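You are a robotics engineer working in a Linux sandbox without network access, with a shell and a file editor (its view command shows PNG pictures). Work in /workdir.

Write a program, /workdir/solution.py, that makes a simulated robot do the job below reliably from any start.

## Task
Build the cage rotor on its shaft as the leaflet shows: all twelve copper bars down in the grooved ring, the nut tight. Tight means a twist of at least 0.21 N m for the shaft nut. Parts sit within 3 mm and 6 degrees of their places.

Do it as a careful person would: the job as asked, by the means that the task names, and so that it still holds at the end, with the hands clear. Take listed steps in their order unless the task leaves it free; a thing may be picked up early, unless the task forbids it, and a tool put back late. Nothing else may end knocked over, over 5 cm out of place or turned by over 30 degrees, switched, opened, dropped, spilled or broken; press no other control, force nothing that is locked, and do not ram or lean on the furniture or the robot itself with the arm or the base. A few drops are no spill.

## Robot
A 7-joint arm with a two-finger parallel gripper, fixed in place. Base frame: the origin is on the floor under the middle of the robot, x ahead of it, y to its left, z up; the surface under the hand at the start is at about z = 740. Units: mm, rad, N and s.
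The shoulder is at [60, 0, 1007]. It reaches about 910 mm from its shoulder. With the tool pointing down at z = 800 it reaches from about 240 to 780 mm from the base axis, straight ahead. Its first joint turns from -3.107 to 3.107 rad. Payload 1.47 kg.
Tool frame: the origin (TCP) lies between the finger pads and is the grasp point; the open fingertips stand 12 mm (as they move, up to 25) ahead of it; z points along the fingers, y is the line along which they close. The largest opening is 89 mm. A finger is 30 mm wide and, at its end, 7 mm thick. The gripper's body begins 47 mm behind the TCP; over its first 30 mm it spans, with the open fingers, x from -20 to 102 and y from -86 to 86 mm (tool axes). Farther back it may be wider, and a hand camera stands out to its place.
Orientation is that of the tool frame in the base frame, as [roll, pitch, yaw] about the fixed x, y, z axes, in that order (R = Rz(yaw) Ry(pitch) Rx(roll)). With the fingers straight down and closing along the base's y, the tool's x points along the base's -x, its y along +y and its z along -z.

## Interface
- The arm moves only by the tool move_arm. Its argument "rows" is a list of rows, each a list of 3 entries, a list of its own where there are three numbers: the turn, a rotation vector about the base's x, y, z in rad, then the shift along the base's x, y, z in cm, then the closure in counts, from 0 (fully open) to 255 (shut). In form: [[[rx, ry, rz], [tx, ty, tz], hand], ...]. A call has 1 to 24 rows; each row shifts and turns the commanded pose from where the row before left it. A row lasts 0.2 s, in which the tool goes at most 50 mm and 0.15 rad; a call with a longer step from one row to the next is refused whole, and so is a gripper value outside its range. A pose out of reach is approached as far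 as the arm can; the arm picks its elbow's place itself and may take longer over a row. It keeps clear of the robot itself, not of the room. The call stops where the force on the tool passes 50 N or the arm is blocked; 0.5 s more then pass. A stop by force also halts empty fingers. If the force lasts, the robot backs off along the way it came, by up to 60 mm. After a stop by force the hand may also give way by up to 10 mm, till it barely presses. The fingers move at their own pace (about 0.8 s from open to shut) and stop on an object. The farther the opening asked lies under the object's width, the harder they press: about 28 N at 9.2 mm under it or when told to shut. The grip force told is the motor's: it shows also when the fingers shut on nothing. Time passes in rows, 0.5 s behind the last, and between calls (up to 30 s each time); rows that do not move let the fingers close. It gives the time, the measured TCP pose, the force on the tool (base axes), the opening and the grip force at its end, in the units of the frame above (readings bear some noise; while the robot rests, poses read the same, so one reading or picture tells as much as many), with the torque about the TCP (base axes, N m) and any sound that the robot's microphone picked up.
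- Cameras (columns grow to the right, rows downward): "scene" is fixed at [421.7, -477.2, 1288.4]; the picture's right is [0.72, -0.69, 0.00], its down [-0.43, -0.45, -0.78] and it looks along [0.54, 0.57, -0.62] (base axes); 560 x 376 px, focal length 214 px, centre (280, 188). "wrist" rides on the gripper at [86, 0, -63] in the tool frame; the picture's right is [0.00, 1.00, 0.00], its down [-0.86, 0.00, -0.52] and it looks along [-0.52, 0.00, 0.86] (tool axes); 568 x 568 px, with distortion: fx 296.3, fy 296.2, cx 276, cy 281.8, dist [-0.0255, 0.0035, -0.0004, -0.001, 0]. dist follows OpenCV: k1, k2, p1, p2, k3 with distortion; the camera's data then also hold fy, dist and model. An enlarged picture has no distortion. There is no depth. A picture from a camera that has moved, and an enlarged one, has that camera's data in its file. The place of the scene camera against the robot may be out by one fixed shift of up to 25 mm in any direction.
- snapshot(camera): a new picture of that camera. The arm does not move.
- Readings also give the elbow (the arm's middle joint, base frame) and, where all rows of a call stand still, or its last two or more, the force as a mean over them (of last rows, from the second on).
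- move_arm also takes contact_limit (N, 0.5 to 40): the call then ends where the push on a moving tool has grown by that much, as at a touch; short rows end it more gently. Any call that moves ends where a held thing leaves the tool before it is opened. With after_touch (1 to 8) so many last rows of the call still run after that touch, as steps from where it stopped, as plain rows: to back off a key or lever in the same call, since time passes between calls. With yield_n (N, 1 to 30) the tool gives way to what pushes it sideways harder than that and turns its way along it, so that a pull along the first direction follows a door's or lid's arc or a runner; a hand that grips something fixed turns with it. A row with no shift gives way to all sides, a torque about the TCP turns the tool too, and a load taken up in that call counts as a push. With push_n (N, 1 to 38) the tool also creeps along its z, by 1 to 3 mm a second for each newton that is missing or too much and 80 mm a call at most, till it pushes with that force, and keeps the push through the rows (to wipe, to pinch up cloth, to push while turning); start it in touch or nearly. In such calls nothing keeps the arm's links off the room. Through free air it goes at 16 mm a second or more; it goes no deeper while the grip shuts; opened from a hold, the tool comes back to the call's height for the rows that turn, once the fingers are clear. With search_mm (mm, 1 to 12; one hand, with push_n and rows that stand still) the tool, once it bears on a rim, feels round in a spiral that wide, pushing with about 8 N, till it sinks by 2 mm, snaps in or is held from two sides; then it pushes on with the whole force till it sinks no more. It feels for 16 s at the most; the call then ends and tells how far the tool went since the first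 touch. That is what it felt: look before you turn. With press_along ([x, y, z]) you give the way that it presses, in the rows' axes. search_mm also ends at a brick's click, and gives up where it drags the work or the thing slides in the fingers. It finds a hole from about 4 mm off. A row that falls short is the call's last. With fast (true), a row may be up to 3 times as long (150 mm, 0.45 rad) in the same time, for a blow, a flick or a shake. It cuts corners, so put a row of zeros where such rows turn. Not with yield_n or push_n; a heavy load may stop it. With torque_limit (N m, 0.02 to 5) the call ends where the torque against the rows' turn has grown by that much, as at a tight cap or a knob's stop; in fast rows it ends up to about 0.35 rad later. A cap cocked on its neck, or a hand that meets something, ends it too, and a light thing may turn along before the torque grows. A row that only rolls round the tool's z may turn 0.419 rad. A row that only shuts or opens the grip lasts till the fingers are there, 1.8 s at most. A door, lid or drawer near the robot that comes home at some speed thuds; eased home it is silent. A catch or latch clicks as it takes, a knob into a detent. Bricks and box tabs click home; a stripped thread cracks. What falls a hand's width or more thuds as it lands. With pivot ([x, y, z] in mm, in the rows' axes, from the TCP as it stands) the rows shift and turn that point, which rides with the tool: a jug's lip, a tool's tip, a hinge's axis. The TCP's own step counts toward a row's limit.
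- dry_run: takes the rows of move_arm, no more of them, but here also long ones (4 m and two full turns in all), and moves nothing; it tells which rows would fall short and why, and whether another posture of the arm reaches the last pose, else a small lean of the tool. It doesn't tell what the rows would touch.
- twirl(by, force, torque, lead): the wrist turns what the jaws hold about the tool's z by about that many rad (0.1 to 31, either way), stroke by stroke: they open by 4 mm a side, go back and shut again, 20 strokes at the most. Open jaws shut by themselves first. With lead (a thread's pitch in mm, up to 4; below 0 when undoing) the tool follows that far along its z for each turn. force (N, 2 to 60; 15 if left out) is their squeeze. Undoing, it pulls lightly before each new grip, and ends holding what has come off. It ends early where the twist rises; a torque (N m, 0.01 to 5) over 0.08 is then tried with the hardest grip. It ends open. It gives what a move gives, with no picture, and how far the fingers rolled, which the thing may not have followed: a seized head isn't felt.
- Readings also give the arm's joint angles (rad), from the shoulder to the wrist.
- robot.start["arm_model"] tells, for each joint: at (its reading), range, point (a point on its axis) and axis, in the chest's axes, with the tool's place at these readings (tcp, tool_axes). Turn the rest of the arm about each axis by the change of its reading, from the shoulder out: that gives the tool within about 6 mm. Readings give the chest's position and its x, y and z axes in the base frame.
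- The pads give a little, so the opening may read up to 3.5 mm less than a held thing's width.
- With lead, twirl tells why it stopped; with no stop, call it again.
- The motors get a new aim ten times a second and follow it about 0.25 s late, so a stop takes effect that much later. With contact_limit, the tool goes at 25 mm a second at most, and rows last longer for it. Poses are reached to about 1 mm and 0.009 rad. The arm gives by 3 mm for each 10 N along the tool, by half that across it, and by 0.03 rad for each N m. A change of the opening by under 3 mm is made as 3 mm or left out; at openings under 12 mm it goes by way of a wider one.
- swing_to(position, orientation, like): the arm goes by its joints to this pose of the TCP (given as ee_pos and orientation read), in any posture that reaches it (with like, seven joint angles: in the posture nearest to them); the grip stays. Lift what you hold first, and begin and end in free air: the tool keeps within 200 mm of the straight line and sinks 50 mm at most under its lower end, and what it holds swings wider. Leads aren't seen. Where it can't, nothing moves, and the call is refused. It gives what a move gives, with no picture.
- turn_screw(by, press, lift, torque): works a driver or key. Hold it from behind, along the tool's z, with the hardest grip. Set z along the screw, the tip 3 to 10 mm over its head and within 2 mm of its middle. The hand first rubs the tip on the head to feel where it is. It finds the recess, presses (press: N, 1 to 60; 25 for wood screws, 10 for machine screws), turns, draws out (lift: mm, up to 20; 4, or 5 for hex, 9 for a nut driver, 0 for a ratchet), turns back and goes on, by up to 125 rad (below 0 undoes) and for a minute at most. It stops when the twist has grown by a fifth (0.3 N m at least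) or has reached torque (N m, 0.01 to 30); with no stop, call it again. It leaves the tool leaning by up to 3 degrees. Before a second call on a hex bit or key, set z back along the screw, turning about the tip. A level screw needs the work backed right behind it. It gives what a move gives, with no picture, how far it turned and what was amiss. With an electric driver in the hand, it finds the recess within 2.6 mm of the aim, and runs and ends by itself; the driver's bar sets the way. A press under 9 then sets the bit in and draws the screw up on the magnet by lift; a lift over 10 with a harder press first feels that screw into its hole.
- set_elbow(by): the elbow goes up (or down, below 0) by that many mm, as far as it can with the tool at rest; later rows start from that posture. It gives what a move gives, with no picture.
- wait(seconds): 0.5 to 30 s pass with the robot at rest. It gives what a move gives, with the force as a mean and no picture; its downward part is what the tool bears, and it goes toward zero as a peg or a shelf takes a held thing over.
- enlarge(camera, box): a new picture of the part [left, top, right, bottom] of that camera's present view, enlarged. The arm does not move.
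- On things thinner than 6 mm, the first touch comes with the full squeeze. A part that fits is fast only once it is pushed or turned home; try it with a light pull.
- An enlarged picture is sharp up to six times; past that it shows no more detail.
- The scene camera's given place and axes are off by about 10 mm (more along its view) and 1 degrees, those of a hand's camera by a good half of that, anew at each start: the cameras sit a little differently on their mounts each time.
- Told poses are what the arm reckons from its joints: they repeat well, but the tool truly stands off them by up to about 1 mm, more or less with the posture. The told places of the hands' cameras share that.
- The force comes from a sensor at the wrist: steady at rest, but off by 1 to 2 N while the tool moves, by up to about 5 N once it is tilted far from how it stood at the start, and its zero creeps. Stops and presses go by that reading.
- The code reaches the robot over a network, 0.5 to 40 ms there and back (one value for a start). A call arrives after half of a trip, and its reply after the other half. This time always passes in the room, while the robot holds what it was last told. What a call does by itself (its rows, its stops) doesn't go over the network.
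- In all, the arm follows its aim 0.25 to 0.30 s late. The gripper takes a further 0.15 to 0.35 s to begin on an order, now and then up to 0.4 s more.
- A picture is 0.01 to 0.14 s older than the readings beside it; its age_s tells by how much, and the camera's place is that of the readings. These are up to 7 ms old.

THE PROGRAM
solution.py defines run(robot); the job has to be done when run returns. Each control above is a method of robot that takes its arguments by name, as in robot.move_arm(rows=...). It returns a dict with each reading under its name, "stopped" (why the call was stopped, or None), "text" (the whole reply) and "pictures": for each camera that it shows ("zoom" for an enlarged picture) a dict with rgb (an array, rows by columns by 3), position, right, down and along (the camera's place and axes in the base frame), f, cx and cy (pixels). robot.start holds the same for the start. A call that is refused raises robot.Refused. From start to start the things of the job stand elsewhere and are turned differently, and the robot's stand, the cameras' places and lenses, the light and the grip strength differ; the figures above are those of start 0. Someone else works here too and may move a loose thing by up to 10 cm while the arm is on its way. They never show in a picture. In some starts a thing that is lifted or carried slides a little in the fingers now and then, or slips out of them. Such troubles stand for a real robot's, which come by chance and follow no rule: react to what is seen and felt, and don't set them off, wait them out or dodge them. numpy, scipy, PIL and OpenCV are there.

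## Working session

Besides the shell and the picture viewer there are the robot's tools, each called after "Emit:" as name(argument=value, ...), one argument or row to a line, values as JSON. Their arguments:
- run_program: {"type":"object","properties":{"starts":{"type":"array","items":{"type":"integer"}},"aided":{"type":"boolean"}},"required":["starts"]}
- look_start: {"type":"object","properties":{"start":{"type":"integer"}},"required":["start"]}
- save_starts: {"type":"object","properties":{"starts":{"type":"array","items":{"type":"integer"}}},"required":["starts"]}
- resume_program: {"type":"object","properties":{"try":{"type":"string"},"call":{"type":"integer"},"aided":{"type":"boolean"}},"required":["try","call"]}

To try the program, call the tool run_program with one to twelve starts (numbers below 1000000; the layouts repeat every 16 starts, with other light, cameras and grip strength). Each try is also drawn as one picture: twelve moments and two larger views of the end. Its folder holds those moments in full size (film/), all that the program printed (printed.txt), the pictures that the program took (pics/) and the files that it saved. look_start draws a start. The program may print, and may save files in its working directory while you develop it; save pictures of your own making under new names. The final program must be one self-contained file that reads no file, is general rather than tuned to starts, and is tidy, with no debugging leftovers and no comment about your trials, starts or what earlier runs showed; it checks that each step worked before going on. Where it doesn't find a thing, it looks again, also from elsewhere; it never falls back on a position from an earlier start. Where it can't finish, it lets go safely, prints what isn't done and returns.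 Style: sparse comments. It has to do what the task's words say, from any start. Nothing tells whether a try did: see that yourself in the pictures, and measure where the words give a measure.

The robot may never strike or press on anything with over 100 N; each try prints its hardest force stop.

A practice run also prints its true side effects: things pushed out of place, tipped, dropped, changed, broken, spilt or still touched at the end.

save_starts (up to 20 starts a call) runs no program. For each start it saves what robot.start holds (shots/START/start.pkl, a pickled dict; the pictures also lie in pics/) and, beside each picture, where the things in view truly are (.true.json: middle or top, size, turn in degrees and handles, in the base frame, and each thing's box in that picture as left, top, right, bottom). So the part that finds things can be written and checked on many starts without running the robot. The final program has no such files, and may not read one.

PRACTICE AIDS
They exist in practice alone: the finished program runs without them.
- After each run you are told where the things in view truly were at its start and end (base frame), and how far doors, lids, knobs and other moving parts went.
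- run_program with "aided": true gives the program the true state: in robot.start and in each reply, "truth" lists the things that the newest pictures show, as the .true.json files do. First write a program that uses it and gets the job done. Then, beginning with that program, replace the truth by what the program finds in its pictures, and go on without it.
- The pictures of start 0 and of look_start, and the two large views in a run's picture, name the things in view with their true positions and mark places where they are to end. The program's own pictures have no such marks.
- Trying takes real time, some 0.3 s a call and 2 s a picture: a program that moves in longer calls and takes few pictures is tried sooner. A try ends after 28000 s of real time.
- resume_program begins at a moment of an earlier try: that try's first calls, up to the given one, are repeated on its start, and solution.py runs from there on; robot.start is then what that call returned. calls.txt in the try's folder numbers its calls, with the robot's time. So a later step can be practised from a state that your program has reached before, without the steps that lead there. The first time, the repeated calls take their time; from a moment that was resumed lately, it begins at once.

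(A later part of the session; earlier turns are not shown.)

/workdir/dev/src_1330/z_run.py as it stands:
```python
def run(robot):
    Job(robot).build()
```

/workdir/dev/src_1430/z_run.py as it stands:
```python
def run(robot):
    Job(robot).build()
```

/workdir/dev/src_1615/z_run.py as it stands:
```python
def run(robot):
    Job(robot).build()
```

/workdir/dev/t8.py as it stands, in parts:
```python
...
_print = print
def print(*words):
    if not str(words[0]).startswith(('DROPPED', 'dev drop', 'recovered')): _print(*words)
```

```bash
cd /workdir && cat dev/t8.py && cat build.py && wc -l src/*.py
```

```text
def truth(job, word):
    t = job.arm.robot.snapshot(camera='scene').get('truth') if False else None

def drop(job, place, height, tilt=None, yaw=None):
    """Dev: lets the held thing fall with its middle over the place."""
    q = job.arm.aim
    for t in ([norm(q[4:])] if tilt is None else [tilt, tilt * 0.7, 0]) + [0.3, 0.6]:
        g = gripping(np.r_[place[:2], height], job.held.place, azimuth(place) + (yaw or 0), t)
        while job.bench.room(g, job.load()) < 6 or carry(frame_of(g), job.load())[:, 2].min() < TABLE + 8: g = shifted(g, 4 * Z)
        if reachable(g): break
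    else:
        return False
    job.travel(g)
    kind, job.held = job.held.kind, None
    job.arm.grip(min(88, 2 * kind.radius + 25))
    job.recover(f'DROPPED {kind.name} at {place.round()} from {g.round(2)}')
    return True

def nasty(job, rng, kind):
    b = job.bench
    what = rng.choice(['plate', 'rack', 'rackside', 'ring', 'side'] if kind.radius < 20 else ['plate', 'plate', 'rack', 'rackside', 'ring'])
    log('NASTY', kind.name, what)
    if what == 'plate':
        a = rng.uniform(0, 2 * np.pi); d = heading(a); d = d / max(abs(d[0]) / 55, abs(d[1]) / 65)
        return carry(b.fixture, d * (1 + rng.uniform(0, 0.3) * kind.radius / 29)), 790, None
    if what == 'rack':
        return carry(b.rack, [rng.uniform(-90, 90), rng.uniform(-25, 25), 0]), 835, None
    if what == 'rackside':
        return carry(b.rack, [rng.uniform(-90, 90), rng.choice([-1, 1]) * rng.uniform(36, 55), 0]), 835, None
    if what == 'ring':
        big = [t for t in b.loose if t.kind.radius > 20 and norm(t.place[:2]) < 720] or b.loose
        return big[rng.integers(len(big))].place + rng.uniform(15, 45) * heading(rng.uniform(0, 6.3)), 790, None
    return job.free_spots(30)[0], 800, 1.0

def rings(job, rng):
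    job.begin()
    for kind in [PACK, COLLAR, DRILLED, PACK, NUT, GROOVED, PACK, COLLAR, PACK]:
        count = 4 if kind is PACK else 1
        checkpoint(job)
        try:
            for stage in range(2):
                for _ in range(9):
                    try:
                        if stage and kind is PACK:
                            job.find(kind, count)
                            log('PACKS', job.bench.count(kind))
                            if not any(t.fallen for t in job.bench.lying(kind)): break
                        job.take(kind, count)
                        if stage == 0: drop(job, *nasty(job, rng, kind)) or job.set_down()
                        else: job.set_down()
                        break
                    except Lost as trouble:
                        job.recover(trouble)
                else:
                    raise Failed('too many')
            log('RECOVERED', kind.name)
            print('recovered', kind.name)
        except Failed as trouble:
            log('FAILED', kind.name, trouble); print('failed', kind.name, trouble)
            job.put_away()

def run(robot):
    rng = np.random.default_rng(int(abs(robot.start['ee_pos'][1]) * 10))
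    job = Job(robot)
    rings(job, rng)
exec_marker = 0
def nut_test(job):
    seat = STACK_TOP + COLLAR.height
    job.reach_nut(seat)
    log('M0', job.arm.reply['moment'])
    job.arm.grip(0)
    for sign, n in ((-1, 14), (1, 30)):
        for i in range(n):
            job.arm.move(job.arm.aim + [0, 0, 0, sign * 0.012, 0, 0], turn=0.02)
            log('MOM', sign, i, job.arm.reply['moment'], job.arm.reply['orientation'])
    job.arm.grip(40); job.rise_to(SHAFT_TOP + 18)

def bars(job, rng):
    steps = list(job.steps())
    plain_take, plain_grasp, plain_shut = job.take_from_rack, job.bar_grasp, job.shut_on
    mode = [None]
    def take_from_rack(near_yaw):
        plain_take(near_yaw)
        m, mode[0] = mode[0], None
        if m == 'drop':
            b = job.bench
            what = rng.choice(['rack', 'rackside', 'plate', 'free'])
            place = {'rack': carry(b.rack, [rng.uniform(-90, 90), rng.uniform(-25, 25), 0]),
                     'rackside': carry(b.rack, [rng.uniform(-90, 90), rng.choice([-1, 1]) * rng.uniform(45, 90), 0]),
                     'plate': b.shaft + rng.uniform(60, 110) * heading(rng.uniform(0, 6.3)), 'free': job.free_spots(30)[0]}[what]
            log('NASTY', what)
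            if drop(job, place, 880, rng.uniform(0.05, 0.2), rng.uniform(-2, 2)): raise Lost('dev drop')
    def shut_on(thing):
        if thing.kind is BAR and not thing.fallen and mode[0] == 'swing':
            mode[0] = None
            q = job.arm.aim; believed = inverse(frame_of(q)) @ thing.pose
            tilt, up = rng.uniform(-0.22, 0.22), rng.uniform(0, 14)
            log('NASTY swing', np.degrees(tilt), up)
            pivot = carry(frame_of(q), [-7, 0, 14]); R = rotation(tilt * frame_of(q)[:3, 1])
            g = stance_of(frame(pivot + up * Z + R @ (q[:3] - pivot), R @ frame_of(q)[:3, :3]), q[3])
            if reachable(g) and job.bench.room(g, hand_points(17)) > 1:
                job.feel(g)
            log('   true', (inverse(frame_of(job.arm.aim)) @ thing.pose)[:3, 3])
            plain_shut(thing)
            believed[1, 3] = 0; job.held.pose = believed
        else:
            plain_shut(thing)
    object.__setattr__(job, 'take_from_rack', take_from_rack); job.shut_on = shut_on
    for i, (name, step) in enumerate(steps):
        saved = {k: job.__dict__.pop(k) for k in ('take_from_rack', 'shut_on')}; checkpoint(job); job.__dict__.update(saved)
        if name.startswith('bar'): mode[0] = ['swing', 'drop', 'swing', 'drop', None, 'drop'][i % 6]
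        try:
            step()
        except Failed as trouble:
            log('FAILED', name, trouble); print('failed', name, trouble); job.put_away()
            return
        job.done += 1
    print('built')


def run(robot):
    rng = np.random.default_rng(int(abs(robot.start['ee_pos'][1]) * 10))
    job = Job(robot)
    (bars if rng.integers(2) else rings)(job, rng)


_print = print
def print(*words):
    if not str(words[0]).startswith(('DROPPED', 'dev drop', 'recovered')): _print(*words)
import sys, glob, re
final = '--final' in sys.argv
files = sorted(glob.glob('/workdir/src/[a-y]_*.py'))
extra = [a for a in sys.argv[1:] if a.endswith('.py')]
text = ''.join(open(f).read() for f in files + (extra or ['/workdir/src/z_run.py']))
if final:
    text = ''.join(l for l in text.splitlines(True) if not l.rstrip().endswith('#D'))
open('/workdir/solution.py', 'w').write(text)
if not final: open('/workdir/dev/sol.py', 'w').write(text)
compile(text, 'solution.py', 'exec')
  152 src/a_head.py
  104 src/b_view.py
  587 src/c_find.py
  154 src/d_arm.py
  179 src/e_room.py
  556 src/f_job.py
  291 src/g_build.py
    2 src/z_run.py
 2025 total
```

```bash
cd /workdir && python3 - <<'E'
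p='dev/t8.py'
s=open(p).read()
s=s.replace("def print(*words):\n    if not str(words[0]).startswith(('DROPPED', 'dev drop', 'recovered')): _print(*words)","def print(*words, **kw):\n    if kw or not str(words[0]).startswith(('DROPPED', 'dev drop', 'recovered')): _print(*words, **kw)")
open(p,'w').write(s)
E
tail -4 dev/t8.py; python3 build.py && python3 build.py dev/t8.py && cat src/a_head.py
```

```text
_print = print
def print(*words, **kw):
    if kw or not str(words[0]).startswith(('DROPPED', 'dev drop', 'recovered')): _print(*words, **kw)
"""Builds a cage rotor: grooved ring, four packs, twelve bars, drilled ring, collar, nut.

Units are mm, rad and N, in the robot's base frame. A frame is a 4x4 matrix; a stance
of the tool is [x, y, z, yaw, lean x, lean y], where yaw points toward the hand camera.
"""
import contextlib
import itertools
from dataclasses import dataclass

import cv2
import numpy as np
from scipy.spatial import ConvexHull
from scipy.spatial.transform import Rotation

X, Y, Z = np.eye(3)
TABLE = 740.0
SHOULDER = np.array([60.0, 0.0, 1007.0])

# The fixture, as heights over the floor.
PLATE_TOP, CHUCK_TOP, SHOULDER_TOP = TABLE + 12, TABLE + 44, TABLE + 54
STACK_TOP, THREAD_TOP, SHAFT_TOP = TABLE + 110, TABLE + 141, TABLE + 151
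BAR_SEAT, NUT_START = TABLE + 48, TABLE + 135
HOLE_CIRCLE, THREAD_PITCH = 22.5, 1.5
HOLE_ANGLES = np.arange(12) * np.pi / 6
BOLTS = np.array([[x, y, 0] for x in (-43, 43) for y in (-53, 53)])

RACK_TOP, BAR_IN_RACK = TABLE + 30, TABLE + 6
RACK_HALF = (98.0, 36.0)
RACK_HOLES = np.array([[32 * (i - 2.5), y, 0] for y in (-22, 22) for i in range(6)])

SPOTS = np.stack(np.meshgrid(np.arange(200, 1150, 4.0), np.arange(-850, 750, 4.0), TABLE), axis=-1)[:, :, 0]


@dataclass(frozen=True)
class Kind:
    name: str
    radius: float
    height: float
    bore: float = 0.0
    hole: float = 0.0
    copper: bool = False
    gap: float = 2.0  # from its underside up to the fingertips


GROOVED = Kind('grooved ring', 29, 10, 16, copper=True)
PACK = Kind('lamination pack', 29, 14, 8.2, hole=3.3)
BAR = Kind('copper bar', 3, 74, copper=True)
LYING_BAR = Kind('section of a lying bar', 3, 6, gap=0.6)
DRILLED = Kind('drilled ring', 29, 10, 16, hole=3.5, copper=True)
COLLAR = Kind('spacer collar', 13, 16, 8.25, gap=4)
NUT = Kind('shaft nut', 14.7, 12, 8.2)


class Failed(Exception):
    """A step didn't work."""


def log(*words):  #D
    with open('log.txt', 'a') as file:  #D
        with np.printoptions(precision=2, suppress=True, linewidth=200):  #D
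            print(*[round(float(w), 3) if isinstance(w, (float, np.floating)) else w for w in words], file=file)  #D
#D
#D
# ---------------------------------------------------------------- geometry

def norm(v):
    return float(np.linalg.norm(v))


def unit(v):
    return v / np.maximum(np.linalg.norm(v, axis=-1, keepdims=True), 1e-9)


def wrap(angle, period=2 * np.pi):
    return (angle + period / 2) % period - period / 2


def heading(angle):
    return np.array([np.cos(angle), np.sin(angle), 0.0])


def bearing(v):
    return float(np.arctan2(v[1], v[0]))


def rotation(vector):
    return Rotation.from_rotvec(vector).as_matrix()


def turn_of(matrix):
    return Rotation.from_matrix(matrix).as_rotvec()


def swing(a, b):
    """The shortest turn from direction a to direction b."""
    axis = np.cross(a, b)
    return axis / max(norm(axis), 1e-12) * np.arctan2(norm(axis), a @ b)


def frame(position, axes=np.eye(3)):
    result = np.eye(4)
    result[:3, :3], result[:3, 3] = axes, position
    return result


def upright(position, yaw=0.0):
    return frame(position, rotation(yaw * Z))


def inverse(pose):
    return np.linalg.inv(pose)


def carry(pose, points):
    return np.asarray(points) @ pose[:3, :3].T + pose[:3, 3]


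def nudged(pose, twist):
    """The pose shifted, and turned about its own origin, along the base's axes."""
    return frame(pose[:3, 3] + twist[:3], rotation(twist[3:]) @ pose[:3, :3])


def tilt_of(pose):
    return float(np.arccos(min(1.0, abs(pose[2, 2]))))


def azimuth(position):
    return bearing(position[:2] - SHOULDER[:2])


def stance(position, yaw, tilt=0.0):
    """A positive tilt raises the camera and points the fingers toward its side."""
    position = np.asarray(position, float)
    yaw = azimuth(position) + wrap(yaw - azimuth(position))
    return np.r_[position, yaw, tilt * np.sin(yaw), -tilt * np.cos(yaw)]


def frame_of(q):
    return frame(q[:3], rotation([q[4], q[5], 0]) @ rotation(q[3] * Z) @ np.diag([1.0, -1, -1]))


def stance_of(pose, near_yaw=None):
    lean = swing(-Z, pose[:3, 2])
    yaw = bearing(rotation(-lean) @ pose[:3, 0])
    near_yaw = azimuth(pose[:3, 3]) if near_yaw is None else near_yaw
    return np.r_[pose[:3, 3], near_yaw + wrap(yaw - near_yaw), lean[:2]]


def shifted(q, by):
    return np.r_[q[:3] + by, q[3:]]
```

Emit:
run_program(
  starts=[4,7,9,10,2,13],
  aided=true,
)

```text
start 4: the program ran to its end; ended at 1669 s after 862 calls; force stops 0; side effects: none; picture: runs/023_start4/film.png
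truly, at the start (base frame, mm): grooved end ring middle [667.0, -93.0, 745.0], turned 140.0 degrees; lamination pack middle [516.0, 69.0, 747.0], turned -89.0 degrees; lamination pack middle [662.0, 72.0, 747.0], turned 124.0 degrees; lamination pack middle [842.0, 245.0, 747.0], turned -57.0 degrees; lamination pack middle [619.0, 220.0, 747.0], turned -12.0 degrees; copper bar middle [482.0, -224.0, 783.0], turned -78.0 degrees; copper bar middle [489.0, -256.0, 783.0], turned -78.0 degrees; copper bar middle [496.0, -287.0, 783.0], turned -78.0 degrees; copper bar middle [503.0, -318.0, 783.0], turned -78.0 degrees; copper bar middle [509.0, -349.0, 783.0], turned -78.0 degrees; copper bar middle [516.0, -381.0, 783.0], turned -78.0 degrees; copper bar middle [525.0, -215.0, 783.0], turned -78.0 degrees; copper bar middle [532.0, -246.0, 783.0], turned -78.0 degrees; copper bar middle [539.0, -278.0, 783.0], turned -78.0 degrees; copper bar middle [546.0, -309.0, 783.0], turned -78.0 degrees; copper bar middle [552.0, -340.0, 783.0], turned -78.0 degrees
truly, at the end (base frame, mm): grooved end ring middle [575.0, -80.0, 789.0], turned 140.0 degrees; lamination pack middle [575.0, -80.0, 801.0], turned -91.0 degrees; lamination pack middle [575.0, -80.0, 815.0], turned -90.0 degrees; lamination pack middle [575.0, -80.0, 843.0], turned -90.0 degrees; lamination pack middle [575.0, -80.0, 829.0], turned -90.0 degrees; copper bar middle [575.0, -102.0, 825.0], turned 172.0 degrees; copper bar middle [563.0, -60.0, 825.0], turned -164.0 degrees; copper bar middle [598.0, -80.0, 825.0], turned -77.0 degrees; copper bar middle [586.0, -61.0, 825.0], turned -75.0 degrees; copper bar middle [564.0, -99.0, 825.0], turned -112.0 degrees; copper bar middle [586.0,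 -100.0, 825.0], turned -70.0 degrees; copper bar middle [594.0, -91.0, 825.0], turned -108.0 degrees; copper bar middle [595.0, -69.0, 825.0], turned -145.0 degrees; copper bar middle [575.0, -58.0, 825.0], turned -76.0 degrees; drilled end ring middle [575.0, -80.0, 855.0], turned -150.0 degrees; spacer collar middle [575.0, -80.0, 858.0], turned -59.0 degrees
the copper bar has left the hand; looking again
the copper bar has left the hand; looking again
the copper bar has left the hand; looking again
built

start 7: the program ran to its end; ended at 2802 s after 1444 calls; force stops 0; side effects: none; picture: runs/023_start7/film.png
truly, at the start (base frame, mm): grooved end ring middle [527.0, 38.0, 745.0], turned -99.0 degrees; lamination pack middle [621.0, -102.0, 747.0], turned -163.0 degrees; lamination pack middle [362.0, 144.0, 747.0], turned -116.0 degrees; lamination pack middle [659.0, 106.0, 747.0], turned -152.0 degrees; lamination pack middle [326.0, -105.0, 747.0], turned 23.0 degrees; copper bar middle [517.0, -298.0, 783.0], turned -85.0 degrees; copper bar middle [520.0, -330.0, 783.0], turned -85.0 degrees; copper bar middle [523.0, -362.0, 783.0], turned -85.0 degrees; copper bar middle [526.0, -394.0, 783.0], turned -85.0 degrees; copper bar middle [528.0, -426.0, 783.0], turned -85.0 degrees; copper bar middle [531.0, -458.0, 783.0], turned -85.0 degrees; copper bar middle [561.0, -295.0, 783.0], turned -85.0 degrees; copper bar middle [564.0, -326.0, 783.0], turned -85.0 degrees; copper bar middle [567.0, -358.0, 783.0], turned -85.0 degrees; copper bar middle [569.0, -390.0, 783.0], turned -85.0 degrees; copper bar middle [572.0, -422.0, 783.0], turned -85.0 degrees
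truly, at the end (base frame, mm): 
the lamination pack has left the hand; looking again
something is in the way of the lamination pack; looking again
the spacer collar has left the hand; looking again
something is in the way of the spacer collar; looking again
something is in the way of the spacer collar; looking again
something is in the way of the spacer collar; looking again
something is in the way of the spacer collar; looking again
failed spacer collar no spacer collar was found
the drilled ring is not where it was; looking again
the grooved ring is not where it was; looking again
the grooved ring is not where it was; looking again
the grooved ring is not where it was; looking again
the grooved ring is not where it was; looking again
the grooved ring is not where it was; looking again
the grooved ring is not where it was; looking again
the grooved ring is not where it was; looking again
the grooved ring is not where it was; looking again
the grooved ring is not where it was; looking again
failed grooved ring too many
failed spacer collar no spacer collar was found
something is in the way of the lamination pack; looking again

start 9: the program ran to its end; ended at 1431 s after 709 calls; force stops 0; side effects: none; picture: runs/023_start9/film.png
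truly, at the start (base frame, mm): grooved end ring middle [485.0, 180.0, 745.0], turned 156.0 degrees; lamination pack middle [611.0, 20.0, 747.0], turned -63.0 degrees; lamination pack middle [314.0, 42.0, 747.0], turned -135.0 degrees; lamination pack middle [346.0, -81.0, 747.0], turned 110.0 degrees; lamination pack middle [627.0, 112.0, 747.0], turned -9.0 degrees; copper bar middle [556.0, -169.0, 783.0], turned -120.0 degrees; copper bar middle [540.0, -196.0, 783.0], turned -120.0 degrees; copper bar middle [524.0, -224.0, 783.0], turned -120.0 degrees; copper bar middle [508.0, -252.0, 783.0], turned -120.0 degrees; copper bar middle [492.0, -280.0, 783.0], turned -120.0 degrees; copper bar middle [476.0, -307.0, 783.0], turned -120.0 degrees; copper bar middle [594.0, -191.0, 783.0], turned -120.0 degrees; copper bar middle [578.0, -218.0, 783.0], turned -120.0 degrees; copper bar middle [562.0, -246.0, 783.0], turned -120.0 degrees; copper bar middle [546.0, -274.0, 783.0], turned -120.0 degrees; copper bar middle [530.0, -302.0, 783.0], turned -120.0 degrees
truly, at the end (base frame, mm): grooved end ring middle [525.0, -80.0, 789.0], turned 119.0 degrees; lamination pack middle [525.0, -80.0, 843.0], turned -91.0 degrees; lamination pack middle [525.0, -80.0, 801.0], turned -91.0 degrees; lamination pack middle [525.0, -80.0, 815.0], turned -91.0 degrees; lamination pack middle [525.0, -80.0, 829.0], turned -91.0 degrees; copper bar middle [536.0, -100.0, 825.0], turned 64.0 degrees; copper bar middle [525.0, -102.0, 825.0], turned -126.0 degrees; copper bar middle [547.0, -80.0, 825.0], turned 114.0 degrees; copper bar middle [514.0, -99.0, 825.0], turned 29.0 degrees; copper bar middle [514.0, -61.0, 825.0], turned -86.0 degrees; copper bar middle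 [525.0, -58.0, 825.0], turned -99.0 degrees; copper bar middle [536.0, -61.0, 825.0], turned -125.0 degrees; copper bar middle [544.0, -91.0, 825.0], turned -132.0 degrees; copper bar middle [545.0, -69.0, 825.0], turned 157.0 degrees; drilled end ring middle [525.0, -80.0, 855.0], turned -122.0 degrees; spacer collar middle [525.0, -80.0, 858.0], turned 155.0 degrees
the copper bar has left the hand; looking again
the copper bar has left the hand; looking again
built

start 10: the program ran to its end; ended at 1675 s after 877 calls; force stops 0; side effects: none; picture: runs/023_start10/film.png
truly, at the start (base frame, mm): grooved end ring middle [488.0, -142.0, 745.0], turned -26.0 degrees; lamination pack middle [712.0, 196.0, 747.0], turned 133.0 degrees; lamination pack middle [377.0, -67.0, 747.0], turned -114.0 degrees; lamination pack middle [484.0, 14.0, 747.0], turned -8.0 degrees; lamination pack middle [633.0, 38.0, 747.0], turned -118.0 degrees; copper bar middle [510.0, -343.0, 783.0], turned -70.0 degrees; copper bar middle [521.0, -373.0, 783.0], turned -70.0 degrees; copper bar middle [532.0, -403.0, 783.0], turned -70.0 degrees; copper bar middle [543.0, -433.0, 783.0], turned -70.0 degrees; copper bar middle [554.0, -463.0, 783.0], turned -70.0 degrees; copper bar middle [565.0, -493.0, 783.0], turned -70.0 degrees; copper bar middle [551.0, -328.0, 783.0], turned -70.0 degrees; copper bar middle [562.0, -358.0, 783.0], turned -70.0 degrees; copper bar middle [573.0, -388.0, 783.0], turned -70.0 degrees; copper bar middle [584.0, -418.0, 783.0], turned -70.0 degrees; copper bar middle [595.0, -448.0, 783.0], turned -70.0 degrees
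truly, at the end (base frame, mm): grooved end ring middle [575.0, -180.0, 789.0], turned -38.0 degrees; lamination pack middle [575.0, -180.0, 843.0], turned -91.0 degrees; lamination pack middle [575.0, -180.0, 801.0], turned -90.0 degrees; lamination pack middle [575.0, -180.0, 815.0], turned -91.0 degrees; lamination pack middle [575.0, -180.0, 829.0], turned -91.0 degrees; copper bar middle [556.0, -191.0, 825.0], turned -72.0 degrees; copper bar middle [563.0, -200.0, 825.0], turned -39.0 degrees; copper bar middle [586.0, -200.0, 825.0], turned -144.0 degrees; copper bar middle [575.0, -158.0, 825.0], turned -35.0 degrees; copper bar middle [595.0, -169.0, 825.0], turned -73.0 degrees; copper bar middle [586.0, -161.0, 825.0], turned 4.0 degrees; copper bar middle [575.0, -203.0, 825.0], turned -78.0 degrees; copper bar middle [595.0, -192.0, 825.0], turned -41.0 degrees; copper bar middle [597.0, -180.0, 825.0], turned -81.0 degrees; copper bar middle [564.0, -161.0, 825.0], turned -71.0 degrees; drilled end ring middle [575.0, -181.0, 855.0], turned -2.0 degrees
the copper bar has left the hand; looking again
the fingers did not shut on the copper bar; looking again
the copper bar has left the hand; looking again
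the copper bar has left the hand; looking again
built

start 2: the program ran to its end; ended at 1054 s after 588 calls; force stops 0; side effects: none; picture: runs/023_start2/film.png
truly, at the start (base frame, mm): grooved end ring middle [746.0, 156.0, 745.0], turned 16.0 degrees; lamination pack middle [733.0, -69.0, 747.0], turned 97.0 degrees; lamination pack middle [547.0, 320.0, 747.0], turned 122.0 degrees; lamination pack middle [680.0, 36.0, 747.0], turned 13.0 degrees; lamination pack middle [800.0, 279.0, 747.0], turned -119.0 degrees; copper bar middle [590.0, -165.0, 783.0], turned -100.0 degrees; copper bar middle [584.0, -196.0, 783.0], turned -100.0 degrees; copper bar middle [578.0, -228.0, 783.0], turned -100.0 degrees; copper bar middle [572.0, -259.0, 783.0], turned -100.0 degrees; copper bar middle [567.0, -291.0, 783.0], turned -100.0 degrees; copper bar middle [561.0, -322.0, 783.0], turned -100.0 degrees; copper bar middle [633.0, -173.0, 783.0], turned -100.0 degrees; copper bar middle [627.0, -204.0, 783.0], turned -100.0 degrees; copper bar middle [622.0, -236.0, 783.0], turned -100.0 degrees; copper bar middle [616.0, -267.0, 783.0], turned -100.0 degrees; copper bar middle [610.0, -299.0, 783.0], turned -100.0 degrees
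truly, at the end (base frame, mm): grooved end ring middle [516.0, -450.0, 745.0], turned -9.0 degrees; lamination pack middle [462.0, -180.0, 747.0], turned 28.0 degrees; lamination pack middle [638.0, -73.0, 756.0], turned 58.0 degrees; lamination pack middle [687.0, -247.0, 747.0], turned 177.0 degrees; lamination pack middle [800.0, 279.0, 747.0], turned -119.0 degrees; copper bar middle [590.0, -165.0, 783.0], turned -100.0 degrees; copper bar middle [584.0, -196.0, 783.0], turned -100.0 degrees; copper bar middle [578.0, -228.0, 783.0], turned -100.0 degrees; copper bar middle [572.0, -259.0, 783.0], turned -100.0 degrees; copper bar middle [561.0, -322.0, 783.0], turned -101.0 degrees; copper bar middle [604.0, -330.0, 783.0], turned -100.0 degrees; spacer collar middle [423.0, -248.0, 748.0], turned 101.0 degrees; bar holder middle [597.0, -248.0, 755.0], turned -100.0 degrees
the drilled ring is not where it was; looking again
the drilled ring is not where it was; looking again
the lamination pack is not where it was; looking again

start 13: the program ran to its end; ended at 1454 s after 759 calls; force stops 0; side effects: none; picture: runs/023_start13/film.png
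truly, at the start (base frame, mm): grooved end ring middle [407.0, 194.0, 745.0], turned 150.0 degrees; lamination pack middle [701.0, 42.0, 747.0], turned 179.0 degrees; lamination pack middle [588.0, 207.0, 747.0], turned 49.0 degrees; lamination pack middle [577.0, 39.0, 747.0], turned -15.0 degrees; lamination pack middle [407.0, 105.0, 747.0], turned -81.0 degrees; copper bar middle [543.0, -227.0, 783.0], turned -82.0 degrees; copper bar middle [547.0, -259.0, 783.0], turned -82.0 degrees; copper bar middle [552.0, -291.0, 783.0], turned -82.0 degrees; copper bar middle [556.0, -322.0, 783.0], turned -82.0 degrees; copper bar middle [561.0, -354.0, 783.0], turned -82.0 degrees; copper bar middle [566.0, -386.0, 783.0], turned -82.0 degrees; copper bar middle [586.0, -221.0, 783.0], turned -82.0 degrees; copper bar middle [591.0, -253.0, 783.0], turned -82.0 degrees; copper bar middle [595.0, -284.0, 783.0], turned -82.0 degrees; copper bar middle [600.0, -316.0, 783.0], turned -82.0 degrees; copper bar middle [605.0, -348.0, 783.0], turned -82.0 degrees
truly, at the end (base frame, mm): grooved end ring middle [525.0, -80.0, 789.0], turned 111.0 degrees; lamination pack middle [525.0, -80.0, 843.0], turned -93.0 degrees; lamination pack middle [525.0, -80.0, 829.0], turned -92.0 degrees; lamination pack middle [525.0, -80.0, 815.0], turned -92.0 degrees; lamination pack middle [525.0, -80.0, 801.0], turned -92.0 degrees; copper bar middle [502.0, -80.0, 825.0], turned -78.0 degrees; copper bar middle [506.0, -69.0, 825.0], turned -92.0 degrees; copper bar middle [513.0, -100.0, 825.0], turned -109.0 degrees; copper bar middle [525.0, -103.0, 825.0], turned -78.0 degrees; copper bar middle [547.0, -81.0, 825.0], turned -81.0 degrees; copper bar middle [545.0, -70.0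, 825.0], turned -111.0 degrees; copper bar middle [505.0, -91.0, 825.0], turned -72.0 degrees; copper bar middle [544.0, -92.0, 825.0], turned 4.0 degrees; copper bar middle [536.0, -100.0, 825.0], turned -3.0 degrees; copper bar middle [537.0, -61.0, 825.0], turned -88.0 degrees; drilled end ring middle [525.0, -81.0, 855.0], turned 28.0 degrees
the fingers did not shut on the copper bar; looking again
built
```

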